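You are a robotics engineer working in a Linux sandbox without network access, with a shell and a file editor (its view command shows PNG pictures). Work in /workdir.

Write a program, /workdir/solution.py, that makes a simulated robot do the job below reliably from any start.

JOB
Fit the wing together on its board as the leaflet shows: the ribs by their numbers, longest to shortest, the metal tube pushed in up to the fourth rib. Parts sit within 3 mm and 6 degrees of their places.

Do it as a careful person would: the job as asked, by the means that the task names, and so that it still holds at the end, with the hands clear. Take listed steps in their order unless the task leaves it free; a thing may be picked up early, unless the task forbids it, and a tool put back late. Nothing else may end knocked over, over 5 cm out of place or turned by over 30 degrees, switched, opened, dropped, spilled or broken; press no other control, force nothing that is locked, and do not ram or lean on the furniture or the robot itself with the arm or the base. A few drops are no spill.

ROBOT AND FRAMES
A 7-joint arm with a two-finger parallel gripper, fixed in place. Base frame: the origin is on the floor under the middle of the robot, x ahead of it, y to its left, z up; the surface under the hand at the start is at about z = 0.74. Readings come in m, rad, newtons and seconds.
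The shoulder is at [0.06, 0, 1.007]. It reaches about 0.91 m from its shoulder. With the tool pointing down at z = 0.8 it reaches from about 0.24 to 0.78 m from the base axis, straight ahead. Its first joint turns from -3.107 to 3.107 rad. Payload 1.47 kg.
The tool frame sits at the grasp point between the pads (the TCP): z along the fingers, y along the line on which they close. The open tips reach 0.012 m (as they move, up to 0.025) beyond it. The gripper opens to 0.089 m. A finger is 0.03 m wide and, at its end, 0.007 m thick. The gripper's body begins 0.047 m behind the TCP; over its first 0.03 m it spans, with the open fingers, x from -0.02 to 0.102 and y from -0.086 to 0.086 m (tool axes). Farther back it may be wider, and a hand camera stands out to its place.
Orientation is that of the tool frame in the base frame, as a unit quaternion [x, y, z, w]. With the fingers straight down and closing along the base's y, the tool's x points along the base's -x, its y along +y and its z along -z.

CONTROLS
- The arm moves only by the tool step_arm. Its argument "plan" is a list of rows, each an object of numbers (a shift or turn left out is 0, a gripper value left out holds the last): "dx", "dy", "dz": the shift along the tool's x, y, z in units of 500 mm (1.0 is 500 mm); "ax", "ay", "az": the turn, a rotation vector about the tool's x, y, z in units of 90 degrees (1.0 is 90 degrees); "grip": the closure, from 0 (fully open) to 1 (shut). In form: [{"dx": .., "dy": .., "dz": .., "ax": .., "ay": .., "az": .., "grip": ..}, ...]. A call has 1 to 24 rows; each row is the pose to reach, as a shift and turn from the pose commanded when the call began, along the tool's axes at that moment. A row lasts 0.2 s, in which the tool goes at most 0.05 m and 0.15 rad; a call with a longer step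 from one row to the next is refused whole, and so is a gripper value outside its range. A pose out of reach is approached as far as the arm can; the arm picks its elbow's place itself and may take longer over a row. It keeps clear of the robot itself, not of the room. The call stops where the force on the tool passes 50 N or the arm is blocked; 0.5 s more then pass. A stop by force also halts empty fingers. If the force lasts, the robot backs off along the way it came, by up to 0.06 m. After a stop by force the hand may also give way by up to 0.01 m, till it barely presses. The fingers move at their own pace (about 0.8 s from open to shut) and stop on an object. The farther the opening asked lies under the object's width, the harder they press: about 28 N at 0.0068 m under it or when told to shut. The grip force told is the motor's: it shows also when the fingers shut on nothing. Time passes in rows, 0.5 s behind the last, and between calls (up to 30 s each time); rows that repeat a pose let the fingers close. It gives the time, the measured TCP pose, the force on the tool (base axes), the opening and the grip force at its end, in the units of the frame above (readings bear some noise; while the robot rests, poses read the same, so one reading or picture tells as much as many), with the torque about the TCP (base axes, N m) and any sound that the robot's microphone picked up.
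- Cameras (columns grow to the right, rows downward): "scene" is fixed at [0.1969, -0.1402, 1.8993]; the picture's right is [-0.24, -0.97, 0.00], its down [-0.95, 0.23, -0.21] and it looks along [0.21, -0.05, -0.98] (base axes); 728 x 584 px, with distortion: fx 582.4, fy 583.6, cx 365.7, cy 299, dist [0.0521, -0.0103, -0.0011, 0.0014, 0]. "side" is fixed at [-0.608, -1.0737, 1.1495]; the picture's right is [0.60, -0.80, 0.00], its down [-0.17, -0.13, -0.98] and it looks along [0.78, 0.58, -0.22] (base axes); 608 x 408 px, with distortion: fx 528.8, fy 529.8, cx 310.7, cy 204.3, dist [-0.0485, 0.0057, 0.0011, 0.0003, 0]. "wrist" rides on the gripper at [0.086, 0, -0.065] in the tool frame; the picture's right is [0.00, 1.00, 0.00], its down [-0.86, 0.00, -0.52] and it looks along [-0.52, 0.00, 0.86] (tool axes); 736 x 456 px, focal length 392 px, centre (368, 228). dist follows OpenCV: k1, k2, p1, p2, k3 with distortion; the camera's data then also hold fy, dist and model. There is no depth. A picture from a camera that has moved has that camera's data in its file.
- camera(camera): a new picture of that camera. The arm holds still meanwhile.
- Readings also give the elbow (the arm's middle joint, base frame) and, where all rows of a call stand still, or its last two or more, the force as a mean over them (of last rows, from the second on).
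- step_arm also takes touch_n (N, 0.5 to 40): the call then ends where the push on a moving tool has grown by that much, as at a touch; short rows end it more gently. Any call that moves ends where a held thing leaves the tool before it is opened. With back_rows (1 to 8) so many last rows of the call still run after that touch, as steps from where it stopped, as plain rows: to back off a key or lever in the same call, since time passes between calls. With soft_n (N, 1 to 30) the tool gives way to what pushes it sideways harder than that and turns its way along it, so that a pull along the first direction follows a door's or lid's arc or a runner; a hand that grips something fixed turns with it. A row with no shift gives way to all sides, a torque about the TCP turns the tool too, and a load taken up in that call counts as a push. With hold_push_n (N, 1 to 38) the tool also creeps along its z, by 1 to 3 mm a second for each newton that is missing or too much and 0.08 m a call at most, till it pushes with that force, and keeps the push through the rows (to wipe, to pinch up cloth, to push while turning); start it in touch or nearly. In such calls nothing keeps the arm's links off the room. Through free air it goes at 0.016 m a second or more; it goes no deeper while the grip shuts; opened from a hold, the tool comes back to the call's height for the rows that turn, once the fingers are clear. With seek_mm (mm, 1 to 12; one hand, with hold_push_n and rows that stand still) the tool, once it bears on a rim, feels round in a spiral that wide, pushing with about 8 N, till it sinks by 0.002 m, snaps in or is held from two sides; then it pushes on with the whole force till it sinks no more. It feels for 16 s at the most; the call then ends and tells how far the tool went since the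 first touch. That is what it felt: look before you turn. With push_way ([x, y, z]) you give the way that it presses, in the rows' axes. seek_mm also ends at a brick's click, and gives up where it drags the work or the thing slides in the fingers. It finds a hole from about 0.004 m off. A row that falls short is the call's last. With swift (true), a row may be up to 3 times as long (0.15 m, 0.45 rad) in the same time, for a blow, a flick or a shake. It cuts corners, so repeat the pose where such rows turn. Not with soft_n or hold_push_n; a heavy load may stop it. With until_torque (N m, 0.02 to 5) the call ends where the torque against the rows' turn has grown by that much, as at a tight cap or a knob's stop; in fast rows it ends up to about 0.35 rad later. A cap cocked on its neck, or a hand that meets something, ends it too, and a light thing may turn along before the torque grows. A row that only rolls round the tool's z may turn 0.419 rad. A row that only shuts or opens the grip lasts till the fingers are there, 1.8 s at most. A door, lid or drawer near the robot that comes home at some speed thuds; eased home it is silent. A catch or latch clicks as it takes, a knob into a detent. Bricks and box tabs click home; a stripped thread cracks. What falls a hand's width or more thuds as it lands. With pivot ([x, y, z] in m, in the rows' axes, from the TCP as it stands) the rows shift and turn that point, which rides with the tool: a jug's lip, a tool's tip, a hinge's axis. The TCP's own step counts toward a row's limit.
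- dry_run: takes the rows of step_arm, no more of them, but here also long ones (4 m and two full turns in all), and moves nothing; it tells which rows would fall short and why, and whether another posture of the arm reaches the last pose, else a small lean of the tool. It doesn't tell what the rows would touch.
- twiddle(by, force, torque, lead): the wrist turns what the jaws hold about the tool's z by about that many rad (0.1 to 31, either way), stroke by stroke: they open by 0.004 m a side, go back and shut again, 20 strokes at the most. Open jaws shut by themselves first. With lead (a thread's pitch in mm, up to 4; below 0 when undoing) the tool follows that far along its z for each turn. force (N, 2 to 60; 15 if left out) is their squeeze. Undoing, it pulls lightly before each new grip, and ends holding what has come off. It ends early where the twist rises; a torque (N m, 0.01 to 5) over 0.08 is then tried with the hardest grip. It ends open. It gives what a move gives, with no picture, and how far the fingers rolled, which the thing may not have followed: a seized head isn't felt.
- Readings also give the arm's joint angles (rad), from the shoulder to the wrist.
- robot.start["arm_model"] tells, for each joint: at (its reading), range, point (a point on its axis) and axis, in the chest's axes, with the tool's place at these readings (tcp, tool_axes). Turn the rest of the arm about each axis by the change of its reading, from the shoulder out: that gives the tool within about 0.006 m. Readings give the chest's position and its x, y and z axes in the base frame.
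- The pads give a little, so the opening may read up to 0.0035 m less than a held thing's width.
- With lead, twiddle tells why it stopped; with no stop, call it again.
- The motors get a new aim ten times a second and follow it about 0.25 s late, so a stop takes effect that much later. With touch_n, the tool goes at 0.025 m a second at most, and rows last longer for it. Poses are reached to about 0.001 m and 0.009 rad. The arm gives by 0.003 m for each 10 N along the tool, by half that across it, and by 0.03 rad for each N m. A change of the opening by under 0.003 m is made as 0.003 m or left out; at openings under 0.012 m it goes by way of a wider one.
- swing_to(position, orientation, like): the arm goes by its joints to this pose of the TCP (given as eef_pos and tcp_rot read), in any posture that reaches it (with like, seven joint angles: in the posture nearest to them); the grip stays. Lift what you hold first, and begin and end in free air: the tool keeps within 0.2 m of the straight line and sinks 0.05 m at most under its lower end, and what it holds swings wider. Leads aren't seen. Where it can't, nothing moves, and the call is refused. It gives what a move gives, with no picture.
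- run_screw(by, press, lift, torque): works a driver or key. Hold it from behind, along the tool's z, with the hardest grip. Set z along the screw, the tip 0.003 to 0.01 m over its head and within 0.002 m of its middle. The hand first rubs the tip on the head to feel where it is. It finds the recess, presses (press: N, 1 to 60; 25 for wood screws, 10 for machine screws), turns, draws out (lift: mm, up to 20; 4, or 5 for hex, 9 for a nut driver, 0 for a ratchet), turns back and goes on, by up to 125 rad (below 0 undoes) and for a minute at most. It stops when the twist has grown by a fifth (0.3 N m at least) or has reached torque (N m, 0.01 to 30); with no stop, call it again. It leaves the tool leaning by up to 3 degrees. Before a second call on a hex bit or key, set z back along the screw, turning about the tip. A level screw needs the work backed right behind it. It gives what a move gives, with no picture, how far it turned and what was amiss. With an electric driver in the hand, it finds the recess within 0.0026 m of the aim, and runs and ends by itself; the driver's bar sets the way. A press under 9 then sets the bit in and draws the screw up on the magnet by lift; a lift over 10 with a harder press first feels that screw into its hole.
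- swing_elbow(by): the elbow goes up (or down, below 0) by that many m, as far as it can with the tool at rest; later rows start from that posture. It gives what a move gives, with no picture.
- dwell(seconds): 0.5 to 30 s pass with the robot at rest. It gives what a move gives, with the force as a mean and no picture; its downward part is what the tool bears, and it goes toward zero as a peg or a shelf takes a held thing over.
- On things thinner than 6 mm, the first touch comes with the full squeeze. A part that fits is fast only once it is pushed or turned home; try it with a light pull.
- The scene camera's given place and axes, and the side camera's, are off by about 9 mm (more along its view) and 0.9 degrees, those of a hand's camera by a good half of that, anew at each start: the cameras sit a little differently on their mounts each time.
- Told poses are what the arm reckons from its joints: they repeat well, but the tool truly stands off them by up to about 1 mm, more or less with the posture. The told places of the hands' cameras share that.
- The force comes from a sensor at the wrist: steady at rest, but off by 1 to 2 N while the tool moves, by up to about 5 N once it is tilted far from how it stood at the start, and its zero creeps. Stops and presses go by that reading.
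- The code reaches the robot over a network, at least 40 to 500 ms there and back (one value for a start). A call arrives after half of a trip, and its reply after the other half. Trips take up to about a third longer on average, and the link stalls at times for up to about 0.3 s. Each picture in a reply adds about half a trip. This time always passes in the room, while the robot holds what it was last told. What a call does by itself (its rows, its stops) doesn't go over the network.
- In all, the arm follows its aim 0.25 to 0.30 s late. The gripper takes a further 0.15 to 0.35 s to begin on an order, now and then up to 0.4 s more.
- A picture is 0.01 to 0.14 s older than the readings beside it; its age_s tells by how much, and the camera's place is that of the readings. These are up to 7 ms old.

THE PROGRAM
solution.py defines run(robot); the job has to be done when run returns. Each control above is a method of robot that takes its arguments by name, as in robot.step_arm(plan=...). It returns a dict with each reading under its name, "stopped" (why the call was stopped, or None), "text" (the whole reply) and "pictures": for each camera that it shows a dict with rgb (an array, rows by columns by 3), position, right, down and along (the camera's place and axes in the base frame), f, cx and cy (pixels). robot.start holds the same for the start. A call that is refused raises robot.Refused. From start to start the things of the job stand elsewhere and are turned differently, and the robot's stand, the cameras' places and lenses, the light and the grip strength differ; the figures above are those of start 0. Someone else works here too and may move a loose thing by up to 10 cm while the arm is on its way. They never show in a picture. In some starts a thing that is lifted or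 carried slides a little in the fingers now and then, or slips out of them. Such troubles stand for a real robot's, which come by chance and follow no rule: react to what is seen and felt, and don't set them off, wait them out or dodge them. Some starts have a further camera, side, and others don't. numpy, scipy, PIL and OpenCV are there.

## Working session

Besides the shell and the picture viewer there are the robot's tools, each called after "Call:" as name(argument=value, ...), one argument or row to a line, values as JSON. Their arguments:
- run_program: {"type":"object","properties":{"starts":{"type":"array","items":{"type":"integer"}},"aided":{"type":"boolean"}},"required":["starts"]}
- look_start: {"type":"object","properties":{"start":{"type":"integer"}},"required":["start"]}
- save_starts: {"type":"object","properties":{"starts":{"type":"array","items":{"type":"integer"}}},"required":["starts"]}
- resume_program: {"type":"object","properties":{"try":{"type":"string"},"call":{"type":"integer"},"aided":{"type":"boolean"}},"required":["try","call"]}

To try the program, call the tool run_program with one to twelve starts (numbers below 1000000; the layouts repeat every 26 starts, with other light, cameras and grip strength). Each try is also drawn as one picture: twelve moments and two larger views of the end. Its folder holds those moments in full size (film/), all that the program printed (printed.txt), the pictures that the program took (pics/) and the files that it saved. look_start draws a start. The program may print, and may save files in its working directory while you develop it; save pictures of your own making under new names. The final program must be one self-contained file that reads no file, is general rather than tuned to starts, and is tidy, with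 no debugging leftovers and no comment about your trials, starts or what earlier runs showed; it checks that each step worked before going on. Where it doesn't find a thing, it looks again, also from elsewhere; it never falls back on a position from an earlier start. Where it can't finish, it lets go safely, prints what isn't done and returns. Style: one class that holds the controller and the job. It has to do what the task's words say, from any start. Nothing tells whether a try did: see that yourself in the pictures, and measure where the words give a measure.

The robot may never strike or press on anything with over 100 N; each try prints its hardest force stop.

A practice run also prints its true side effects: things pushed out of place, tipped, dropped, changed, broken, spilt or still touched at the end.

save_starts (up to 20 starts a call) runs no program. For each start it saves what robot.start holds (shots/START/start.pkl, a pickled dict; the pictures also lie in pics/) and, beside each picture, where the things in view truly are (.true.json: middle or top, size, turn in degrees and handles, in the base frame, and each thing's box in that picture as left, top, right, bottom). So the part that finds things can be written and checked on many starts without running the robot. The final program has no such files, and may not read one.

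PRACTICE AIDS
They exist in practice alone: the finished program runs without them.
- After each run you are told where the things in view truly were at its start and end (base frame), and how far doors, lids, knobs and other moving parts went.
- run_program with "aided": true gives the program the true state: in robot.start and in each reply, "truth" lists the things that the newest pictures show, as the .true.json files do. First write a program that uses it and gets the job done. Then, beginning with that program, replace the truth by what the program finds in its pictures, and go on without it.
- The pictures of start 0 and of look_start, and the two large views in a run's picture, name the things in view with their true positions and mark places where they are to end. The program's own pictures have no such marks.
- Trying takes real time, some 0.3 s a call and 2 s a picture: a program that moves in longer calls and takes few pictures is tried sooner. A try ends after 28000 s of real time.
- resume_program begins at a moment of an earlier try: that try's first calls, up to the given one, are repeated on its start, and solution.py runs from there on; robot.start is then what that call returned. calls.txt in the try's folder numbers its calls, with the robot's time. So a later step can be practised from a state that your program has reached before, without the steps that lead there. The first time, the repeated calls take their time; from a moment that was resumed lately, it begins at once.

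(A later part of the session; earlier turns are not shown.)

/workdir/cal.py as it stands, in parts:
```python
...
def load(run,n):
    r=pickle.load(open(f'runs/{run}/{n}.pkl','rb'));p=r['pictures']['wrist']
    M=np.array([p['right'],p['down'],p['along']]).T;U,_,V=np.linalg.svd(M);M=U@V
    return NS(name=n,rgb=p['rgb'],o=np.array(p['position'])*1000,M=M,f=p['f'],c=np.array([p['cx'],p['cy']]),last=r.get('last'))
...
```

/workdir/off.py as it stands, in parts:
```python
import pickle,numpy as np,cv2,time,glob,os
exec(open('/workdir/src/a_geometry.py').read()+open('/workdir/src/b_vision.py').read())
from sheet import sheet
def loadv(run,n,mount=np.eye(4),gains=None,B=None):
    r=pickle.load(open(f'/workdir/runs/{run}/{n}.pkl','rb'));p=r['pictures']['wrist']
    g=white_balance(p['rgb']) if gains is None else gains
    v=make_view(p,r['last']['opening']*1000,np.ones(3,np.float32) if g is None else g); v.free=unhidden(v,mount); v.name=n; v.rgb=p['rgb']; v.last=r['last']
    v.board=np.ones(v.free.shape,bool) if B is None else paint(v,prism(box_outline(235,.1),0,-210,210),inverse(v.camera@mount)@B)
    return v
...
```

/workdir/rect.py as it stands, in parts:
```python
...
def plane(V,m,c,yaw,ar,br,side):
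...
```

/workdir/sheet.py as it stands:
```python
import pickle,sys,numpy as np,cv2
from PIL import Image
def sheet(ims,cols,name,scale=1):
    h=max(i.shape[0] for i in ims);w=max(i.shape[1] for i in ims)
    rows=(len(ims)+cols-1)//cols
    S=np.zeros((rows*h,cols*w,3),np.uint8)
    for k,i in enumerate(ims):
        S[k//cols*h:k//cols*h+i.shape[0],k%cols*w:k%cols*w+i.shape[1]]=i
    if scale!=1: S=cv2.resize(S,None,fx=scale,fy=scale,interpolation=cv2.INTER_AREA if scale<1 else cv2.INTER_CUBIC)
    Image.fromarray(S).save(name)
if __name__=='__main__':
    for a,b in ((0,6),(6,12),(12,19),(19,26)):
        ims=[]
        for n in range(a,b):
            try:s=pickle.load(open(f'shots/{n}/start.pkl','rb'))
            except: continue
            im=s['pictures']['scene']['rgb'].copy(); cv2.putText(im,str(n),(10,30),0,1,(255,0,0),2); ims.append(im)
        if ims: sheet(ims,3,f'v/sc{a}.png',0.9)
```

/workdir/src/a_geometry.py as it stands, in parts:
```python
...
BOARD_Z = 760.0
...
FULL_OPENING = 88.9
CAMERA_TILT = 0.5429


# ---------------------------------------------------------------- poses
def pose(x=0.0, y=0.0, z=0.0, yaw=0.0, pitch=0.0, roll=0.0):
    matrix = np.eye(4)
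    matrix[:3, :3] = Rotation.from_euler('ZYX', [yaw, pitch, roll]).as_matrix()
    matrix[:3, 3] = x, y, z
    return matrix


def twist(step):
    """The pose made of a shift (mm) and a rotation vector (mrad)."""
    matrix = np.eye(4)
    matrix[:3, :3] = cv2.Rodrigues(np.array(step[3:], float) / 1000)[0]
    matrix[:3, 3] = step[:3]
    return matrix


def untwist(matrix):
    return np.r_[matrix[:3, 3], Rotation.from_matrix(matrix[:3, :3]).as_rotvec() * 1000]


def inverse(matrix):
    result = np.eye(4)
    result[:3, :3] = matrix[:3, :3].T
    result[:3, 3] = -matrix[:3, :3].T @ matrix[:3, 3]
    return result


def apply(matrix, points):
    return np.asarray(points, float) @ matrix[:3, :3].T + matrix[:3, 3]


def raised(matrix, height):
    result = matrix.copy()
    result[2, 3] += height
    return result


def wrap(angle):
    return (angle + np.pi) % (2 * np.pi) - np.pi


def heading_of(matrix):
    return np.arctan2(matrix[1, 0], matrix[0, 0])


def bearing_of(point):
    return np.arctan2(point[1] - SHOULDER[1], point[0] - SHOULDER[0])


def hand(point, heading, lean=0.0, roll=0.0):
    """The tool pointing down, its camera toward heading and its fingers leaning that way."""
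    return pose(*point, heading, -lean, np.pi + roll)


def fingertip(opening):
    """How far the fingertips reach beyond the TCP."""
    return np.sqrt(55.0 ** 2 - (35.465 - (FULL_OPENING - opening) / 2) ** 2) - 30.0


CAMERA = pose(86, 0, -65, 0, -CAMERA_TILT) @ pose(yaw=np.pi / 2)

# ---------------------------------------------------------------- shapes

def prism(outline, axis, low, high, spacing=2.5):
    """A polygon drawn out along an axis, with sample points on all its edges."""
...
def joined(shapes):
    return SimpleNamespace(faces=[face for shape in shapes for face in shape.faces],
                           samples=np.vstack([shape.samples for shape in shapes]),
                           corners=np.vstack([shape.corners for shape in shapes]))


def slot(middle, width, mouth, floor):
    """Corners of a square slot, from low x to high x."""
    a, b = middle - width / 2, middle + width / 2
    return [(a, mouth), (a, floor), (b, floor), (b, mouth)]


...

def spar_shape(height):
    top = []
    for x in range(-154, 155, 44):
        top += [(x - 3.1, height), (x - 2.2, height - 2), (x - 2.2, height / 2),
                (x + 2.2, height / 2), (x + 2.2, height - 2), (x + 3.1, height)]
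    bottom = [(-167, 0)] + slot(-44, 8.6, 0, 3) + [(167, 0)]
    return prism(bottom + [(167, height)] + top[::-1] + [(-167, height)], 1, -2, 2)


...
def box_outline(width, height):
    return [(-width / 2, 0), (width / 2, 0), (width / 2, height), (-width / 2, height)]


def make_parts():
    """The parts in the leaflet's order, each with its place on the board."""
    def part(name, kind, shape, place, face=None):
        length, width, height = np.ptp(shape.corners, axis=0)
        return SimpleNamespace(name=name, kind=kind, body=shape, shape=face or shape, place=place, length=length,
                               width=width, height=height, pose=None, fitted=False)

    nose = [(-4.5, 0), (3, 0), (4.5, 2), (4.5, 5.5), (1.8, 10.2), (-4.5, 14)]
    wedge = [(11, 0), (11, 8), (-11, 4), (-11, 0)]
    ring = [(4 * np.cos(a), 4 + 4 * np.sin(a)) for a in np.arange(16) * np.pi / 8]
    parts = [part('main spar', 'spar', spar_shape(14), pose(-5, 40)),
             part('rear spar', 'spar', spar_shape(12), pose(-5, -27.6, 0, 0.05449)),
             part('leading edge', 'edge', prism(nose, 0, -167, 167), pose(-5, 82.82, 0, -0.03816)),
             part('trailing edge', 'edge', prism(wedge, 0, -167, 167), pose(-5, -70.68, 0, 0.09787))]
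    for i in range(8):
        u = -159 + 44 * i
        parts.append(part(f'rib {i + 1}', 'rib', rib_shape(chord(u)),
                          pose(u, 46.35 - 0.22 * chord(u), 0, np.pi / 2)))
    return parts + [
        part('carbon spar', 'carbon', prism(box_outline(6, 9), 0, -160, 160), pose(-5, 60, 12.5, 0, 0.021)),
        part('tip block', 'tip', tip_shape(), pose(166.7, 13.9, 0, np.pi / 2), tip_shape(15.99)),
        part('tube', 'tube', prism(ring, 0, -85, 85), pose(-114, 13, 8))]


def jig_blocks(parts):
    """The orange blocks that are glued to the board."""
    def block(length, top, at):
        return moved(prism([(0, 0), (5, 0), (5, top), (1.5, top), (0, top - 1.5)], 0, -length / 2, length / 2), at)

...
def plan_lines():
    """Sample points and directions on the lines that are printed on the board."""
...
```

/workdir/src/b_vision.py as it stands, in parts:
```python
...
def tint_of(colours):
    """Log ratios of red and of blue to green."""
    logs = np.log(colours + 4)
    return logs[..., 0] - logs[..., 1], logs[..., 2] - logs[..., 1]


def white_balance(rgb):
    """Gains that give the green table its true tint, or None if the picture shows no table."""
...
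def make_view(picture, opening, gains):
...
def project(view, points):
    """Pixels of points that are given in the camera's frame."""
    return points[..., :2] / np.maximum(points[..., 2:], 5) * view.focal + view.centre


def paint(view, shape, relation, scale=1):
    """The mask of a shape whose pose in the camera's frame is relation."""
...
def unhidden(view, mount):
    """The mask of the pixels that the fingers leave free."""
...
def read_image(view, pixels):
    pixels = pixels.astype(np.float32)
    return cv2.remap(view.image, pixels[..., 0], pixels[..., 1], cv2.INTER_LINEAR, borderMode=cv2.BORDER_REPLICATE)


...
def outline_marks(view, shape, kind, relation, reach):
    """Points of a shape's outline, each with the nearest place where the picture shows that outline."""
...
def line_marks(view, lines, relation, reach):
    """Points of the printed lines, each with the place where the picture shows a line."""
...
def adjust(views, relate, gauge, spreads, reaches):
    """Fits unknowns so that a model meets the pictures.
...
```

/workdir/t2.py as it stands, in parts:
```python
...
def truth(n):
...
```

```bash
cd /workdir && cat > t5.py <<'E'
from off import *
from t2 import truth
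np.set_printoptions(suppress=True,linewidth=250,precision=2)
parts=make_parts(); ims=[]
for run,st,names,k in (('007_start0',0,'s0 s1 s2 s3',0),('006_start11',11,'s1 s2 s3',0),('006_start11',11,'s1 s2 s3 s4 s5',1)):
    m,B,g=pickle.load(open(f'cal_{run}.pkl','rb')); p=parts[k]; T=truth(st)[p.name]
    V=[loadv(run,n,m,g,B) for n in names.split()]
    G=lambda v,r,R:outline_marks(v,p.shape,p.kind,r,R)
    x,n=adjust(V,lambda y:[inverse(v.camera@m)@T@twist(y) for v in V],G,[3,3,2,20,10,20],(8,4,2.5,2,2)); T=T@twist(x); print(x)
    for v in V:
        rel=inverse(v.camera@m)@T
        P,y,nn=G(v,rel,4); r=((y-project(v,apply(rel,P)))*nn).sum(1); s=((project(v,apply(rel,P+[1,0,0]))-project(v,apply(rel,P)))*nn).sum(1)
        ok=abs(s)>0.6; o=''
        for c in [-167,-156.2,-151.8,-112.2,-107.8,-68.2,-63.8,-48.3,-39.7,-24.2,-19.8,19.8,24.2,63.8,68.2,107.8,112.2,151.8,156.2,167]:
            q=ok&(abs(P[:,0]-c)<.05)
            if q.sum()>=1: o+=f' {c}:{np.median(r[q]/s[q]):.2f}({q.sum()})'
        print(v.name,o)
        if v.name in('s0','s1','s2','s5') and (st==0 or v.name in ('s2','s5')):
            S=8; x0=-172 if v.name!='s1' else 0
            X,Z=np.meshgrid(np.arange(x0,x0+175,1/S),np.arange(18,-4,-1/S)); eye=inverse(rel)[:3,3]
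            im=np.clip(read_image(v,project(v,apply(rel,np.dstack([X,X*0+2*np.sign(eye[1]),Z]))))*1.4,0,255).astype(np.uint8)
            f=p.shape.faces[0]; cv2.polylines(im,[np.round(np.c_[(f[:,0]-x0)*S,(18-f[:,2])*S]).astype(np.int32)],True,(255,0,255),1); ims.append(im)
sheet(ims,1,'v/x.png')
E
python t5.py
```

```text
[ 0.07  1.02  0.34 14.24 -0.62  4.79]
s0  -167:1.03(9) -156.2:0.03(3) -151.8:0.03(1) -112.2:-0.07(3) -107.8:-0.00(1) -48.3:-0.07(1) -39.7:0.34(2) -24.2:0.06(3) -19.8:0.11(3) 19.8:0.09(1) 24.2:0.14(3) 63.8:0.01(1) 68.2:0.43(1)
s1  -68.2:-0.58(1) -24.2:-0.59(3) -19.8:-0.52(1) 19.8:-0.63(3) 24.2:-0.78(3) 107.8:-0.49(1) 112.2:-0.36(3) 151.8:-0.32(1) 156.2:-0.22(3) 167:0.90(12)
s2  -167:0.93(12) -156.2:-0.05(3) -151.8:-0.13(2) -112.2:0.04(2) -107.8:0.19(3) -48.3:0.31(1) -39.7:0.71(2) -19.8:0.53(2)
s3  -156.2:0.38(1) -112.2:0.15(3) -68.2:0.00(1) -48.3:-0.59(1) -39.7:0.25(1) -24.2:-0.07(2) -19.8:0.06(3) 24.2:-0.06(3) 68.2:0.09(2)
[-0.43 -0.36  0.83  2.86 -0.73  4.27]
s1  -167:1.23(2) -112.2:0.35(3) -39.7:-0.16(1) 112.2:0.16(3) 167:1.12(2)
s2  -167:0.94(12) -156.2:-0.13(3) -112.2:-0.63(3) -107.8:-0.21(2) -48.3:-0.55(1) -39.7:0.21(2) -19.8:-0.29(3) 24.2:-0.35(2) 68.2:-0.58(1)
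s3  -68.2:0.31(1) -24.2:0.08(2) 19.8:0.01(3) 107.8:-0.38(2) 112.2:0.16(3) 156.2:-0.25(3) 167:0.73(12)
[-0.9  -0.71  0.58  7.92 -2.03  4.98]
s1  -167:0.71(2) -24.2:0.68(2) 24.2:-0.26(2) 167:1.46(2)
s2  -167:0.39(11) -156.2:-0.68(2) -112.2:-0.80(2) -107.8:-0.23(2) -48.3:-0.36(1) -39.7:0.30(2) -19.8:0.12(2) 24.2:0.11(2) 68.2:0.26(1)
s3  -68.2:-0.51(2) -24.2:-0.24(2) 19.8:-0.49(2) 107.8:-0.15(2) 112.2:0.37(2) 156.2:0.37(2) 167:1.26(11)
s4  -39.7:0.33(1) -24.2:-0.21(2) 19.8:-0.23(2) 107.8:-0.36(1) 112.2:0.11(2) 156.2:-0.14(2) 167:0.82(11)
s5  -167:0.53(11) -156.2:-0.50(2) -112.2:-0.48(2) -107.8:-0.24(1) -48.3:-0.40(1) -39.7:0.28(1) -19.8:0.04(2) 24.2:-0.11(2)
```

View /workdir/v/x.png

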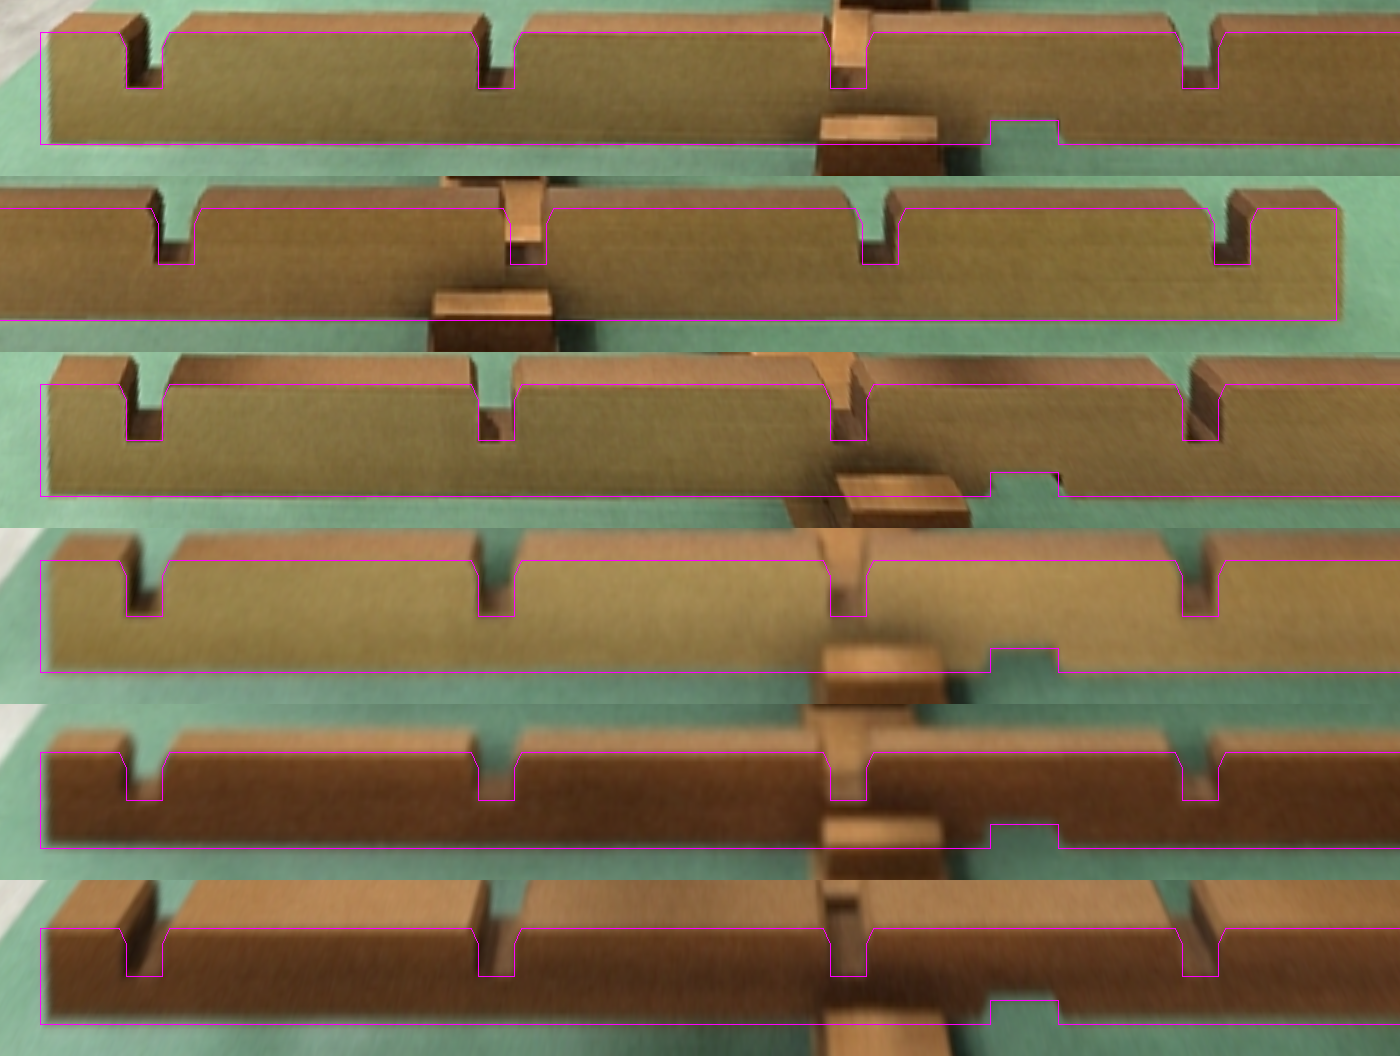

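```bash
cd /workdir && python - <<'E'
s=open('src/a_geometry.py').read()
s=s.replace("""def spar_shape(height):
    top = []
    for x in range(-154, 155, 44):""","""def spar_shape(height, sweep):
    top = []
    for x in np.arange(-154, 155, 44) / np.cos(sweep):""")
s=s.replace("""[(-167, 0)] + slot(-44, 8.6, 0, 3) + [(167, 0)]
    return prism(bottom + [(167, height)] + top[::-1] + [(-167, height)], 1, -2, 2)""","""[(-166, 0)] + slot(-44, 9.2, 0, 3) + [(168, 0)]
    return prism(bottom + [(168, height)] + top[::-1] + [(-166, height)], 1, -2, 2)""")
s=s.replace("spar_shape(14)","spar_shape(14, 0)").replace("spar_shape(12)","spar_shape(12, 0.05449)")
open('src/a_geometry.py','w').write(s)
E
cat > src/c_find.py <<'E'


# ---------------------------------------------------------------- finding things

def on_plane(view, camera, pixels, height):
    """Where the rays through pixels meet a level plane."""
    rays = np.c_[(pixels - view.centre) / view.focal, np.ones(len(pixels))] @ camera[:3, :3].T
    return camera[:3, 3] + rays * ((height - camera[2, 3]) / np.minimum(rays[:, 2], -0.05))[:, None]


def match_blocks(view, camera, blocks):
    """The board's rough pose from the pattern of its orange blocks, or None."""
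    colours = cv2.blur(view.image, (2, 2))
    red, blue = tint_of(colours)
    orange = (red > 0.4) & (blue < -0.4) & (colours[..., 0] > 0.4 * view.white) & view.free
    _, _, stats, middles = cv2.connectedComponentsWithStats(orange.astype(np.uint8))
    spots = on_plane(view, camera, middles[stats[:, 4] >= 5][1:], BOARD_Z + 4)[:, :2]
    if not 6 <= len(spots) <= 120:
        return None
    spots = spots[:, 0] + 1j * spots[:, 1]
    model = np.array([complex(*block.corners.mean(0)[:2]) for block in blocks])
    best, result = 5.5, None
    for yaw in np.radians(np.arange(0, 360, 1.5)):
        shifts = (spots[:, None] - model * np.exp(1j * yaw))
        trials = shifts.ravel()
        scores = np.exp(-np.abs(shifts - trials[:, None, None]).min(2) ** 2 / 50).sum(1)
        if scores.max() > best:
            best, middle = scores.max(), trials[scores.argmax()]
            result = pose(middle.real, middle.imag, BOARD_Z, yaw)
    return result
E
cat > src/d_robot.py <<'E'


# ---------------------------------------------------------------- the job

class WingBuilder:
    """Moves the arm, looks through the hand's camera and fits the parts."""

    def __init__(self, robot):
        self.robot = robot
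        self.reply = robot.start
        self.aim = self.measured()
        self.parts = make_parts()
        self.blocks = jig_blocks(self.parts)
        self.jig = joined(self.blocks)
        self.lines = plan_lines()
        self.sheet = prism(box_outline(235, 0.1), 0, -210, 210, 50)
        self.gains = None
        self.mount = np.eye(4)
        self.board = None

    # ------------------------------------------------------------ the arm

    def measured(self):
        matrix = np.eye(4)
        matrix[:3, :3] = Rotation.from_quat(self.reply['tcp_rot']).as_matrix()
        matrix[:3, 3] = np.array(self.reply['eef_pos']) * 1000
        return matrix

    def opening(self):
        return self.reply['opening'] * 1000

    def force(self):
        return np.array(self.reply['ft_force'], float)

    def follow(self, poses, opening=None, **options):
        """Runs through the poses, one a row; returns whether the last was reached."""
        for first in range(0, len(poses), 24):
            batch = poses[first:first + 24]
            rows = []
            for target in batch:
                step = untwist(inverse(self.aim) @ target) / ([500] * 3 + [500 * np.pi] * 3)
                rows.append(dict(zip(('dx', 'dy', 'dz', 'ax', 'ay', 'az'), map(float, step))))
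                if opening is not None:
                    rows[-1]['grip'] = float(np.clip(1 - opening / FULL_OPENING, 0, 1))
            self.reply = self.robot.step_arm(plan=rows, **options)
            self.trace(batch[-1], options)  #DEV
            here = self.measured()
            if 'lies on the row' in self.reply['text']:
                self.aim = nearest_on_path([self.aim] + batch, here[:3, 3])
                return False
            if self.reply['stopped'] or 'out of reach' in self.reply['text']:
                self.aim = here
                return False
            self.aim = batch[-1]
        return True

    def move(self, *targets, opening=None, stride=45.0, **options):
        poses = [self.aim]
        for target in targets:
            poses += path(poses[-1], target, stride)
        return self.follow(poses[1:], opening, **options)

    def set_opening(self, opening):
        self.follow([self.aim], opening)

    def swing(self, target):
        """Goes by the joints into the elbow-up posture, which also makes the commanded pose known exactly."""
        bearing = bearing_of(target[:3, 3])
        like = [bearing, -0.2, 0, 2.0, 0, 1.3, wrap(bearing - heading_of(target))]
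        try:
            self.reply = self.robot.swing_to(position=list(target[:3, 3] / 1000), like=list(map(float, like)),
                                             orientation=list(Rotation.from_matrix(target[:3, :3]).as_quat()))
        except self.robot.Refused as error:
            self.note('swing refused', error)  #DEV
            return False
        self.trace(target, 'swing')  #DEV
        self.aim = self.measured() if self.reply['stopped'] else target
        return not self.reply['stopped']

    def travel(self, target, clearance=CRUISE_Z, opening=None):
        """Up, across and down to the target."""
        start = raised(self.aim, max(0.0, clearance - self.aim[2, 3]))
        end = raised(target, max(0.0, clearance - target[2, 3]))
        if start[2, 3] > self.aim[2, 3] and opening is not None and not self.move(start):
            return False
        return self.move(start, end, target, opening=opening)

    # ------------------------------------------------------------ the camera

    def photo(self):
        picture = self.robot.camera(camera='wrist')['pictures']['wrist']
        self.keep(picture)  #DEV
        return self.view_of(picture)

    def view_of(self, picture):
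        if self.gains is None:
            self.gains = white_balance(picture['rgb'])
        view = make_view(picture, self.opening(), np.ones(3, np.float32) if self.gains is None else self.gains)
        return self.masked(view)

    def masked(self, view):
        view.free = unhidden(view, self.mount)
        if self.board is None:
            view.board = view.free
        else:
            view.board = paint(view, self.sheet, self.seen(view) @ self.board)
        return view

    def seen(self, view):
        """The base frame's pose in the frame of the view's camera."""
        return inverse(view.camera @ self.mount)

    def look(self, point, distance, heading, lean=0.0, opening=None):
        self.travel(viewpoint(point, distance, heading, lean), opening=opening)
        return self.photo()

    def board_marks(self, view, relation, reach):
        marks = line_marks(view, self.lines, relation, reach), outline_marks(view, self.jig, 'block', relation, reach)
        return [np.vstack(pair) for pair in zip(*marks)]

    def find_board(self):
        """Finds the board and, from several views of it, how the camera sits on the hand."""
        view = self.view_of(self.robot.start['pictures']['wrist'])
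        rough = match_blocks(view, view.camera, self.blocks)
        self.note('rough', None if rough is None else (rough[:3, 3].round(), np.degrees(heading_of(rough))))  #DEV
        along = heading_of(rough)
        self.swing(viewpoint(rough[:3, 3], 330, along + np.pi / 2, 0.3))
        views = [self.photo()]
        rough = match_blocks(views[0], views[0].camera, self.blocks)
        for u, v, distance, turn, lean in ((-90, 0, 190, 0, 0), (-110, 0, 170, -1, 0), (110, 0, 170, -1, 0),
                                           (90, 0, 170, 0, 0.1), (120, 0, 190, 1, 0), (-100, 0, 170, 1, 0)):
            views.append(self.look(apply(rough, (u, v, 0)), distance, along + (1 + turn) * np.pi / 2, lean))

        def board_at(values):
            return rough @ twist([*values[6:9], 0, 0, values[9]])

        values, count = adjust(views, lambda x: [inverse(view.camera @ twist(x[:6])) @ board_at(x) for view in views],
                               self.board_marks, [10, 10, 10, 15, 15, 15, 10, 10, 3, 20], (30, 20, 12, 6, 3, 2))
        self.mount, self.board = twist(values[:6]), board_at(values)
        self.note('calibrated', values.round(2), count, self.board[:3, 3].round(2), np.degrees(heading_of(self.board)).round(2))  #DEV

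    def board_in(self, view):
        """The board's pose as this view shows it, free of the arm's own errors."""
        values, count = adjust([view], lambda x: [self.seen(view) @ self.board @ twist(x)], self.board_marks,
                               [1, 1, 0.2, 0.5, 0.5, 2], (6, 3, 2))
        self.note('board', values.round(2), count)  #DEV
        return self.board @ twist(values) if count > 60 else self.board

    def fit(self, part, guess, views, spreads, reaches=(8, 4, 2.5, 2)):
        values, count = adjust(views, lambda x: [self.seen(view) @ guess @ twist(x) for view in views],
                               lambda view, relation, reach: outline_marks(view, part.shape, part.kind, relation, reach),
                               spreads, reaches)
        self.note('fit', part.name, values.round(2), count)  #DEV
        return guess @ twist(values), count
E
python - <<'E'
s=open('/workdir/src/a_geometry.py').read()
s=s.replace("CAMERA_TILT = 0.5429\n","CAMERA_TILT = 0.5429\nCRUISE_Z = 850.0\n")
s=s.replace('''

# ---------------------------------------------------------------- shapes''','''

def viewpoint(point, distance, heading, lean):
    """The tool's pose from which the camera looks straight at a point."""
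    tool = hand((0, 0, 0), heading, lean)
    tool[:3, 3] = point - apply(tool @ CAMERA, (0, 0, distance))
    return tool


def path(start, end, stride):
    """Poses from start to end, a row apart, turning the way that the wrist's last joint allows."""
    ends = []
    for matrix in (start, end):
        yaw, pitch, roll = Rotation.from_matrix(matrix[:3, :3]).as_euler('ZYX')
        bearing = bearing_of(matrix[:3, 3])
        ends.append(np.r_[matrix[:3, 3], bearing + wrap(yaw - bearing), pitch, roll % (2 * np.pi)])
    change = ends[1] - ends[0]
    turn = abs(change[3]) * 0.4 + np.linalg.norm(change[3:]) * 0.6 + np.linalg.norm(change[4:]) * 0.5
    count = int(np.ceil(max(np.linalg.norm(change[:3]) / stride, turn / 0.14, 1e-6)))
    return [pose(*(ends[0] + change * (k + 1) / count)) for k in range(count)]


def nearest_on_path(poses, point):
    """The pose along a path of poses that lies nearest to a point."""
    options = []
    for start, end in zip(poses, poses[1:]):
        step = untwist(inverse(start) @ end)
        share = apply(inverse(start), point) @ step[:3] / max(step[:3] @ step[:3], 1e-9)
        options.append(start @ twist(step * np.clip(share, 0, 1)))
    return min(options, key=lambda option: np.linalg.norm(option[:3, 3] - point))


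# ---------------------------------------------------------------- shapes''')
open('/workdir/src/a_geometry.py','w').write(s)
E
cat > src/x_dev.py <<'E'


import pickle, time
np.set_printoptions(suppress=True, linewidth=220, precision=2)


class Dev(WingBuilder):
    shots = 0

    def note(self, *a):
        print(f"[{self.reply['time_s']:.0f}]", *a)

    def trace(self, target, options):
        r = self.reply
        e = untwist(inverse(target) @ self.measured())
        t = r['text'].split('\n')
        extra = [l for l in t if not any(l.startswith(k) for k in ('time_s', 'eef_pos', 'tcp_rot', 'ft_force', 'moment', 'opening', 'grasp_force', 'joint angles', 'elbow', 'chest', 'joints allow'))]
        print(f"   ~{r['time_s']:.1f} at {target[:3, 3].round(1)} h{np.degrees(heading_of(target)):.0f} e{e.round(1)} F{r['ft_force']} M{r['moment']} o{r['opening'] * 1000:.1f} g{r['grasp_force']} {options or ''} {' | '.join(extra)[:260]}")

    def keep(self, picture):
        self.shots += 1
        v = make_view(picture, 0, 1)
        print(f"   #pic {self.shots} e{untwist(inverse(self.aim) @ v.tool).round(1)} j{self.reply['joint angles']}")
        pickle.dump(dict(picture=picture, opening=self.opening(), mount=self.mount, board=self.board, gains=self.gains, truth=self.reply.get('truth'),
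                         parts=[(p.name, p.pose, p.fitted) for p in self.parts], time=self.reply['time_s']), open(f'p{self.shots}.pkl', 'wb'))
E
cat > src/y_phys.py <<'E'

    def truth(self, part):
        for r in (self.robot.camera(camera='scene'), self.robot.start):
            for t in r['truth']:
                name = {'joiner tube': 'tube', 'wing tip block': 'tip block'}.get(t['name'], t['name']); yaw = np.radians(t['yaw'])
                if name == 'plywood rib': name = 'rib %d' % round((156 - t['size'][1] * 1000) / 6 + 1); yaw += np.pi / 2
                if name == 'tip block': yaw += np.pi / 2
                if name == part.name:
                    self.note('truth', t)
                    return pose(t['centre'][0] * 1000, t['centre'][1] * 1000, t['centre'][2] * 1000 - part.height / 2 + self.board[2, 3] - 760, yaw)

    def do(self, part):
        self.note('=====', part.name)
        T = self.truth(part)
        if part.kind == 'rib': T[2, 3] = self.board[2, 3] - 16
        yaw, bearing = heading_of(T), bearing_of(T[:3, 3])
        views = []
        wide = part.width + 10
        if part.kind not in ('rib', 'tip'):
            h = min((yaw + np.pi / 2, yaw - np.pi / 2), key=lambda h: abs(wrap(h - bearing - np.sign(wrap(bearing_of(self.board[:3, 3]) - bearing)) * np.pi / 2)))
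            views.append(self.look(T[:3, 3], 230, h, 0.05, opening=88))
            T, n = self.fit(part, T, views, [3, 3, 1, 1, 1, 20])
        flip = 0 if abs(wrap(yaw - bearing)) < np.pi / 2 + 0.6 else np.pi
        off = {'rib': max(0, part.length / 2 - 68), 'tube': -38}.get(part.kind, 0)
        tips = {'spar': 3, 'edge': 1.5, 'rib': 7, 'carbon': 2.5, 'tip': 11.5, 'tube': -1}[part.kind]
        G = hand((off, 0, tips + fingertip(part.width)), flip)
        hover = raised(T @ G @ pose(10), 45)
        self.travel(hover, opening=wide); self.swing(hover)
        views.append(self.photo())
        T, n = self.fit(part, T, views[-1:], [3 if part.kind in ('rib', 'tip', 'spar') else 0.01, 3, 0.01, 0.01, 0.01, 20])
        self.move(raised(T @ G, 30)); self.move(T @ G, stride=5, touch_n=6)
        self.set_opening(0)
        G = inverse(T) @ self.measured()
        self.move(raised(self.aim, 30), stride=10)
        v = self.photo()
        self.fit(part, v.tool @ inverse(G), [v], [2, 2, 0.01, 0.01, 0.01, 10])
        target = self.board @ part.place @ G
        if part.kind == 'tube':
            return self.tube(part, G)
        self.travel(raised(target, 24), 860)
        v = self.photo()
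        B = self.board_in(v)
        H, n = self.fit(part, v.tool @ inverse(G), [v], [2 if part.kind in ('rib', 'tip', 'spar') else 0.01, 2, 0.01, 0.01, 0.01, 10])
        target = B @ part.place @ inverse(H) @ v.tool
        low = 10 if part.kind == 'tip' else -2
        self.move(raised(target, 17))
        ok = self.move(raised(target, low), stride=1.5, touch_n=5)
        self.note('PLACED', untwist(inverse(target) @ self.measured()).round(1), self.force())
        self.photo()
        self.set_opening(part.width + 8)
        self.move(raised(self.aim, 45), stride=15)
        if part.kind == 'tip':
            self.photo()
            top = self.board @ part.place @ hand((8, -3, 16 + fingertip(0)), 0)
            self.move(raised(top, 25), opening=0); self.set_opening(0)
            self.move(raised(top, -2), stride=1.5, touch_n=8)
            self.note('PRESSED', untwist(inverse(top) @ self.measured()).round(1), self.force())
            self.move(raised(self.aim, 55), stride=15)
        v = self.photo()
        self.fit(part, self.board_in(v) @ part.place, [v], [2, 2, 1, 1, 1, 10])

    def tube(self, part, G):
        at = lambda u: self.board @ pose(u + 29) @ part.place @ G
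        self.travel(raised(at(-168), 20), 860)
        v = self.photo()
        B = self.board_in(v)
        H, n = self.fit(part, v.tool @ inverse(G), [v], [0.01, 2, 0.01, 0.01, 0.01, 10])
        at = lambda u: B @ pose(u + 29) @ part.place @ inverse(H) @ v.tool
        self.move(at(-168), stride=8)
        for dy, dz in ((0, 0), (0, .8), (0, -.8), (.8, 0), (-.8, 0), (0, 1.6), (0, -1.6)):
            self.move(at(-165) @ pose(0, dy, dz))
            ok = self.move(at(-58) @ pose(0, dy, dz), stride=2, touch_n=4)
            u = apply(inverse(at(0)), self.measured()[:3, 3])
            self.note('POKE', dy, dz, u.round(1), self.force())
            self.photo()
            if ok: break
            self.move(at(-167) @ pose(0, dy, dz), stride=8)
        self.set_opening(18)
        self.move(self.aim @ pose(-32), stride=10)
        self.set_opening(0)
        self.move(self.aim @ pose(33), stride=1.5, touch_n=4)
        self.set_opening(18)
        self.move(raised(self.aim, 70), stride=15)
        self.photo()

    def work(self):
        self.find_board()
        for part in self.parts:
            self.do(part)
        self.look(self.board[:3, 3], 300, heading_of(self.board) + np.pi / 2, 0.3, opening=88)
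        self.look(apply(self.board, (-130, 10, 0)), 170, heading_of(self.board) + np.pi, 0.0)
        self.look(apply(self.board, (130, 10, 0)), 170, heading_of(self.board), 0.0)


def run(robot):
    Dev(robot).work()
E
cat src/a_geometry.py src/b_vision.py src/c_find.py src/d_robot.py src/x_dev.py src/y_phys.py > solution.py
cat > t6.py <<'E'
from off import *
import json
exec(open('src/c_find.py').read())
blocks=jig_blocks(make_parts())
for n in list(range(43)):
    s=pickle.load(open(f'shots/{n}/start.pkl','rb')); p=s['pictures']['wrist']; g=white_balance(p['rgb'])
    if g is None: print(n,'dark'); continue
    v=make_view(p,88.8,g); v.free=unhidden(v,np.eye(4)); t=time.time(); B=match_blocks(v,v.camera,blocks)
    tr=[t for t in json.load(open(f'shots/{n}/pics/000_scene.true.json'))['things'] if t['name']=='building board'][0]
    print(n,s['eef_pos'],s['tcp_rot'],(v.tool[:3,3]-np.array(s['eef_pos'])*1000).round(1),round(p['f'],1),None if B is None else ((B[:2,3]-np.array(tr['centre'][:2])*1000).round(),np.degrees(heading_of(B)).round()-tr['yaw']),tr['centre'][:2],round(time.time()-t,1))
E
python t6.py
```

```text
0 [0.4606, -0.0461, 1.0061] [0.0, 1.0, 0.0, 0.0] [0.1 0.5 0.3] 392.3 (array([3., 4.]), np.float64(0.0)) [0.425, -0.15] 0.9Traceback (most recent call last):
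  File "/workdir/t6.py", line 9, in <module>
    tr=[t for t in json.load(open(f'shots/{n}/pics/000_scene.true.json'))['things'] if t['name']=='building board'][0]
       ~~~~~~~~~~~~~~~~~~~~~~~~~~~~~~~~~~~~~~~~~~~~~~~~~~~~~~~~~~~~~~~~~~~~~~~~~~~~~~~~~~~~~~~~~~~~~~~~~~~~~~~~~~~~^^^
IndexError: list index out of range
```

```bash
cd /workdir && python - <<'E'
s=open('t6.py').read()
s=s.replace("tr=[t for t in json.load(open(f'shots/{n}/pics/000_scene.true.json'))['things'] if t['name']=='building board'][0]","tr=[t for f in glob.glob(f'shots/{n}/pics/*.true.json') for t in json.load(open(f))['things'] if t['name']=='building board'][0]")
s=s.replace("(v.tool[:3,3]-np.array(s['eef_pos'])*1000).round(1)","untwist(inverse(hand(np.array(s['eef_pos'])*1000,np.pi))@v.tool).round(1)").replace("np.degrees(heading_of(B)).round()-tr['yaw']","float(np.degrees(heading_of(B)).round()-tr['yaw'])")
open('t6.py','w').write(s)
E
python t6.py | sed 's/array//g'; python - <<'E'
import sys; sys.path.insert(0,'/workdir')
from off import *
for run in ('007_start0','006_start11'):
  o=[]
  for f in glob.glob(f'/workdir/runs/{run}/[bsrt]*.pkl'):
    v=loadv(run,os.path.basename(f)[:-4]); T=np.eye(4); T[:3,:3]=Rotation.from_quat(v.last['tcp_rot']).as_matrix(); T[:3,3]=np.array(v.last['eef_pos'])*1000
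    o.append(untwist(inverse(T)@v.tool))
  print(np.median(o,0).round(2),np.std(o,0).round(2))
E
```

```text
0 [0.4606, -0.0461, 1.0061] [0.0, 1.0, 0.0, 0.0] [-0.1  0.5 -0.3 -1.2  0.1 -0.6] 392.3 (([3., 4.]), 0.0) [0.425, -0.15] 1.2
[ 0.51 -0.13 -0.39  0.33 -0.91 -0.13] [0.46 0.41 0.19 1.11 1.27 0.82]
[-0.73  0.23  1.7   0.36  0.04 -0.31] [0.45 0.31 0.19 1.06 1.11 0.88]Traceback (most recent call last):
  File "/workdir/t6.py", line 9, in <module>
    tr=[t for f in glob.glob(f'shots/{n}/pics/*.true.json') for t in json.load(open(f))['things'] if t['name']=='building board'][0]
       ~~~~~~~~~~~~~~~~~~~~~~~~~~~~~~~~~~~~~~~~~~~~~~~~~~~~~~~~~~~~~~~~~~~~~~~~~~~~~~~~~~~~~~~~~~~~~~~~~~~~~~~~~~~~~~~~~~~~~~~~~~^^^
IndexError: list index out of range
```

```bash
cd /workdir && python - <<'E'
from off import *
np.set_printoptions(suppress=True,linewidth=250,precision=2)
for run in ('007_start0','006_start11'):
  A=[];b=[];N=[]
  for f in sorted(glob.glob(f'/workdir/runs/{run}/[bsrtg]*.pkl')):
    v=loadv(run,os.path.basename(f)[:-4]); p=np.array(v.last['eef_pos'])*1000
    A.append(np.c_[np.eye(3),v.tool[:3,:3]]); b.append(v.tool[:3,3]-p); N.append((v.name,np.degrees(heading_of(v.tool)).round(),p))
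  x=np.linalg.lstsq(np.vstack(A),np.concatenate(b),rcond=None)[0]; print(run,x,np.std(np.vstack(A)@x-np.concatenate(b)))
  for a,c,n in list(zip(A,b,N))[::2]: print(n,c,c-a@x)
for n in range(43):
    s=pickle.load(open(f'shots/{n}/start.pkl','rb')); p=s['pictures']['wrist']; v=make_view(p,88.8,1)
    print(n,s['eef_pos'],s['tcp_rot'],untwist(inverse(hand(np.array(s['eef_pos'])*1000,np.pi))@v.tool).round(1),p['f'],s['chest position'])
E
```

```text
007_start0 [0.32 0.45 0.71 0.29 0.05 0.29] 0.19619266443706884
('b0', np.float64(-0.0), array([ 420.2, -150.8,  944.3])) [0.59 0.42 0.56] [-0.1   0.02  0.02]
('b10', np.float64(90.0), array([ 424. , -114.8,  961.7])) [0.12 0.9  0.56] [-0.25  0.12  0.09]
('b3', np.float64(0.0), array([ 412.4, -270. ,  858.1])) [0.74 0.67 0.37] [ 0.07  0.27 -0.13]
('b5', np.float64(-90.0), array([ 385. , -257.3,  801.8])) [ 0.57 -0.09  0.59] [ 0.29 -0.25  0.17]
('b5b', np.float64(-90.0), array([364.2,  -3.1, 813. ])) [0.38 0.1  0.66] [ 0.1  -0.12  0.29]
('b7', np.float64(0.0), array([417.7, -99.2, 812.5])) [ 0.69 -0.06  0.18] [ 0.14 -0.46 -0.2 ]
('b7b', np.float64(0.0), array([ 488. , -319.2,  812. ])) [0.62 0.15 0.82] [ 0.07 -0.25  0.44]
('b8', np.float64(90.0), array([424.5, -18.7, 857.4])) [0.34 0.76 0.19] [-0.02  0.03 -0.23]
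('g0.5', np.float64(0.0), array([ 424.8, -149.7,  870.2])) [0.36 0.36 0.65] [-0.24 -0.04  0.23]
('g0.955', np.float64(0.0), array([ 424.7, -150.9,  869.8])) [0.53 0.64 0.4 ] [-0.08  0.24 -0.02]
('r0', np.float64(-6.0), array([435.2, 200.7, 865.3])) [0.86 0.35 0.44] [ 0.18 -0.01 -0.1 ]
('r2', np.float64(84.0), array([466.2, 322.7, 826.5])) [0.25 0.64 0.44] [-0.12  0.06  0.12]
('r3a', np.float64(84.0), array([456.6, 226. , 812.4])) [0.47 0.61 0.18] [ 0.07 -0.12 -0.24]
('r4', np.float64(-96.0), array([441.3,  78.6, 826.2])) [0.14 0.42 0.42] [-0.12  0.11  0.09]
('s0', np.float64(93.0), array([ 363.9, -380.9,  827.2])) [0.55 0.53 0.1 ] [ 0.19 -0.07 -0.23]
('s10', np.float64(-150.0), array([ 267.7, -516.7,  822.4])) [0.31 0.3  0.51] [ 0.16 -0.1   0.17]
('s3', np.float64(93.0), array([ 395.2, -410.2,  812.8])) [0.75 0.28 0.49] [ 0.39 -0.4   0.11]
('s5', np.float64(3.0), array([ 429.4, -491.1,  964.7])) [0.82 0.74 0.35] [ 0.13  0.32 -0.18]
('s7', np.float64(3.0), array([ 571.6, -490.4,  814.2])) [0.34 0.25 0.59] [-0.27 -0.16  0.18]
('s9', np.float64(-87.0), array([ 351. , -535.5,  831. ])) [0.23 0.16 0.49] [-0.05 -0.08  0.14]
('t1', np.float64(50.0), array([297. , 202.4, 801.7])) [0.71 0.78 0.4 ] [ 0.17  0.15 -0.02]
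006_start11 [ 0.27 -0.44  0.68 -0.87 -0.08  2.35] 0.16988980072065887
('b0', np.float64(-0.0), array([405.7, -49.5, 961.8])) [ 0.55 -0.55 -1.7 ] [ 0.08 -0.2   0.11]
('b10', np.float64(90.0), array([424.4, -24.9, 990.1])) [ 0.04 -0.46 -1.88] [-0.15  0.22 -0.06]
('b3', np.float64(-0.0), array([ 393.5, -150.1,  851.4])) [ 0.36 -0.42 -1.76] [-0.1  -0.07  0.06]
('b5', np.float64(-90.0), array([424.2,  38.6, 856.2])) [ 0.47  0.36 -1.65] [ 0.11 -0.08  0.02]
('b7', np.float64(-0.0), array([459.5, -50.5, 959.3])) [-0.42 -0.13 -1.83] [-0.24  0.22 -0.05]
('b9', np.float64(90.0), array([ 423.7, -137.9,  856. ])) [ 0.08 -1.11 -1.91] [-0.1   0.19 -0.24]
('g0.8', np.float64(-0.0), array([330.6, 149.6, 848.3])) [-0.4  -0.58 -1.8 ] [ 0.2  -0.21 -0.13]
('r0', np.float64(-7.0), array([456.2, 307.4, 881.2])) [ 0.59 -0.3  -1.84] [ 0.11  0.09 -0.03]
('r2', np.float64(83.0), array([493.9, 410.8, 833.7])) [-0.13 -1.61 -1.09] [-0.14  0.26  0.27]
('r4', np.float64(-97.0), array([473.3, 196.6, 835.3])) [ 0.2   0.86 -1.53] [-0.32 -0.12 -0.16]
('s1', np.float64(90.0), array([ 418. , -406.8,  932.6])) [ 0.46 -0.1  -1.64] [0.28 0.13 0.17]
('s3', np.float64(90.0), array([ 498.6, -277.5,  837. ])) [ 0.01 -1.92 -1.4 ] [-0.18 -0.04 -0.03]
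('s5', np.float64(90.0), array([ 337.5, -376.8,  836.9])) [ 0.52 -1.79 -1.12] [0.34 0.09 0.25]
('s7', np.float64(-0.0), array([ 606.7, -374.6,  837. ])) [-1.33 -0.49 -1.29] [-0.15 -0.15  0.08]
('s9', np.float64(-0.0), array([ 495.6, -341.3,  838.6])) [-1.02 -0.29 -1.51] [-0.02  0.07 -0.03]
('t1', np.float64(-7.0), array([353.3, 325.3, 824.9])) [-1.07 -0.16 -1.28] [-0.09  0.05  0.19]
('t3', np.float64(-97.0), array([342.4, 317. , 824.8])) [ 0.79  0.82 -1.11] [0.29 0.02 0.38]
0 [0.4606, -0.0461, 1.0061] [0.0, 1.0, 0.0, 0.0] [-0.1  0.5 -0.3 -1.2  0.1 -0.6] 392.3 [0.0002, 0.0001, 1.007]
1 [0.3723, -0.2753, 1.0768] [0.001, 1.0, -0.001, 0.0] [ 0.6 -0.8 -0.3  1.5 -0.   0.9] 392.3 [0.0001, 0.0, 1.007]
2 [-0.0274, 0.4213, 0.9929] [0.0, 1.0, 0.0, 0.0] [ 0.2  0.2 -0.1 -0.3 -2.   1. ] 392.3 [0.0001, -0.0, 1.007]
3 [0.4321, 0.314, 1.0196] [0.0, 1.0, 0.0, 0.0] [ 0.3 -0.3 -0.4 -2.3 -1.5  0.5] 392.3 [0.0001, 0.0001, 1.0071]
4 [-0.0009, 0.5206, 1.0524] [-0.001, 1.0, 0.0, 0.0] [ 0.7 -0.3 -0.2  0.1 -0.5 -1.1] 392.3 [0.0, 0.0001, 1.0069]
5 [0.1323, 0.3436, 1.0237] [0.0, 1.0, 0.0, 0.0] [ 0.1  0.  -0.3 -0.6 -1.9  0.1] 392.3 [-0.0001, 0.0001, 1.0069]
6 [0.3911, -0.3113, 1.0225] [0.0, 1.0, 0.0, 0.001] [-0.1 -0.2 -0.2 -0.8 -1.5 -0.8] 392.3 [-0.0001, 0.0, 1.007]
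7 [0.4098, 0.3424, 1.0756] [0.0, 1.0, 0.0, 0.0] [ 0.1  0.2 -0.3  0.2  0.5  0.6] 392.3 [-0.0, 0.0001, 1.007]
8 [0.0725, 0.474, 0.9924] [0.0, 1.0, 0.0, 0.0] [ 0.3  0.6 -0.2  0.7 -0.9 -1.6] 392.3 [0.0, -0.0002, 1.007]
9 [0.3773, 0.1049, 1.0887] [0.0, 1.0, 0.0, 0.0] [ 0.8 -0.2 -0.2  0.7  1.1 -0. ] 392.3 [-0.0, 0.0, 1.007]
10 [0.4603, -0.0511, 1.0469] [0.0, 1.0, 0.0, 0.0] [ 0.5 -0.7 -0.5  0.4  0.1 -0.4] 392.3 [0.0, -0.0002, 1.0069]
11 [0.4554, -0.0838, 1.0463] [0.0, 1.0, 0.0, 0.0] [-1.1 -0.2  1.4 -0.9 -1.4  0.5] 392.3 [0.0, -0.0, 1.0068]
12 [0.442, -0.1374, 1.0021] [0.0, 1.0, 0.0, 0.0] [ 0.5  0.4 -0.5  0.3  0.4 -1.2] 392.3 [0.0001, 0.0, 1.0071]
13 [0.401, 0.2305, 1.0386] [0.0, 1.0, 0.0, -0.001] [-0.   0.1 -0.3  0.4  1.1  0.2] 392.3 [-0.0, -0.0001, 1.007]
14 [0.4082, -0.2064, 1.0276] [0.0, 1.0, 0.0, 0.0] [ 0.1 -0.1 -0.  -0.9  0.7  1.2] 392.3 [-0.0, 0.0001, 1.0069]
15 [0.2778, -0.3392, 1.0365] [0.0, 1.0, 0.0, 0.0] [ 0.4 -0.2 -0.3 -0.6 -0.8  1.2] 392.3 [0.0001, 0.0001, 1.0069]
16 [0.4684, -0.045, 1.0795] [0.0, 1.0, 0.0, 0.0] [ 0.7  0.4 -0.4 -0.6 -1.6 -1.6] 392.3 [0.0001, -0.0001, 1.0071]
17 [0.4408, -0.1426, 1.045] [0.0, 1.0, 0.001, 0.0] [ 0.5 -0.4 -0.3 -3.1 -0.2 -0.9] 392.3 [0.0001, 0.0002, 1.007]
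18 [0.2804, 0.372, 1.072] [0.0, 1.0, 0.0, 0.0] [ 0.6  0.  -0.6  2.  -1.2 -0.4] 392.3 [0.0001, -0.0001, 1.0069]
19 [0.3774, -0.1049, 1.0779] [0.0, 1.0, 0.0, 0.0] [-0.4  0.1 -0.4  0.4 -3.4  0.8] 392.3 [-0.0001, -0.0001, 1.0071]
20 [0.0622, 0.4042, 0.9974] [0.0, 1.0, 0.0, 0.001] [ 0.8 -0.5 -0.2 -0.2 -0.7  0.7] 392.3 [-0.0001, 0.0001, 1.007]
21 [0.1229, 0.4948, 1.0177] [0.0, 1.0, 0.0, 0.0] [ 0.   0.3 -0.5  1.1 -1.2  1.4] 392.3 [0.0001, -0.0001, 1.007]
22 [0.457, 0.0753, 1.0091] [0.003, 1.0, -0.002, -0.002] [ 0.1  0.5 -0.2  3.6  3.1  4.7] 392.3 [0.0, -0.0001, 1.0069]
23 [0.1013, 0.407, 1.0149] [0.001, 1.0, 0.001, 0.0] [ 2.5 -0.1  0.7 -1.8  1.   1.2] 392.3 [0.0002, 0.0001, 1.0069]
24 [0.4555, 0.0817, 1.008] [0.001, 1.0, 0.0, 0.0] [-0.2 -0.1 -0.4 -1.  -1.2  0.9] 392.3 [-0.0, 0.0001, 1.0069]
25 [0.3864, 0.0419, 1.0668] [0.0, 1.0, 0.0, 0.0] [-0.3  0.3  0.4  1.2 -1.5 -1.6] 392.3 [-0.0001, -0.0001, 1.0069]
26 [0.4039, -0.2261, 1.0841] [0.0, 1.0, 0.0, 0.0] [ 0.7  0.  -0.1 -0.4  0.6 -1. ] 392.3 [-0.0, -0.0002, 1.0069]
27 [0.2857, 0.3077, 1.0144] [0.0, 1.0, 0.0, 0.0] [ 0.4 -0.7 -0.3  0.7 -2.5  0.5] 392.3 [0.0001, -0.0, 1.007]
28 [0.3918, 0.2455, 1.0689] [0.0, 1.0, 0.0, 0.0] [-0.5  0.1 -0.4 -0.6 -2.4  0.1] 392.3 [0.0001, -0.0, 1.0071]
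29 [0.1416, 0.4265, 1.0744] [0.0, 1.0, 0.0, 0.0] [ 0.3  0.4 -0.1  0.3 -0.1 -0.7] 392.3 [0.0, -0.0001, 1.0069]
30 [0.2479, 0.3775, 1.025] [-0.001, 1.0, 0.0, 0.0] [ 0.7 -0.2 -0.4  0.5 -0.3 -2.3] 392.3 [-0.0001, -0.0002, 1.0072]
31 [0.3811, 0.262, 1.0739] [0.0, 1.0, 0.0, 0.0] [-0.   0.2 -0.2  0.1  0.8 -0.6] 392.3 [0.0, -0.0001, 1.0071]
32 [0.382, 0.3729, 1.0596] [0.0, 1.0, 0.0, 0.0] [ 0.3 -0.2 -0.3  0.4 -1.4 -0. ] 392.3 [-0.0001, 0.0, 1.0071]
33 [0.4513, 0.1951, 1.0575] [0.0, 1.0, 0.0, 0.0] [ 0.2  0.6 -0.7  0.2  0.3 -1. ] 392.3 [-0.0, -0.0001, 1.0071]
34 [0.4317, 0.1724, 1.0084] [0.0, 1.0, 0.0, 0.0] [ 0.7  0.4 -0.1 -2.3 -1.5 -0.4] 392.3 [-0.0, 0.0002, 1.0068]
35 [0.1554, 0.4341, 1.0401] [0.0, 1.0, 0.0, 0.001] [ 0.5 -0.7  0.3  0.9 -0.8 -0.2] 392.3 [0.0001, -0.0001, 1.0071]
36 [0.3661, -0.2012, 1.0768] [0.001, 1.0, 0.0, 0.0] [ 0.1  0.4 -0.3  0.6 -1.   1. ] 392.3 [-0.0002, -0.0, 1.0073]
37 [0.4163, -0.2017, 1.0524] [0.0, 1.0, 0.0, 0.0] [-0.2  0.8 -0.3  0.1  0.4  0.2] 392.3 [-0.0001, 0.0001, 1.007]
38 [0.4485, 0.2901, 1.0304] [0.0, 1.0, 0.0, 0.0] [ 0.5  0.5 -0.6  0.3 -0.9  0.1] 392.3 [-0.0002, 0.0001, 1.0071]
39 [0.4191, 0.3312, 1.0256] [0.0, 1.0, 0.0, 0.0] [ 0.2  0.1  0.1  0.2  0.4 -1.7] 392.3 [-0.0001, -0.0001, 1.0071]
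40 [0.426, 0.3231, 1.0107] [0.0, 1.0, 0.001, 0.001] [ 0.2  0.5 -0.8 -3.  -4.2 -0.4] 392.3 [-0.0001, 0.0, 1.007]
41 [0.4317, 0.3141, 1.0491] [0.001, 1.0, 0.0, 0.0] [-0.3  0.4 -0.4 -1.1 -0.9  1. ] 392.3 [-0.0, -0.0, 1.0069]
42 [0.4505, 0.2876, 1.0044] [0.0, 1.0, 0.0, 0.001] [ 1.1 -0.2 -0.5 -0.8 -0.1  0.3] 392.3 [-0.0001, -0.0001, 1.0071]
```

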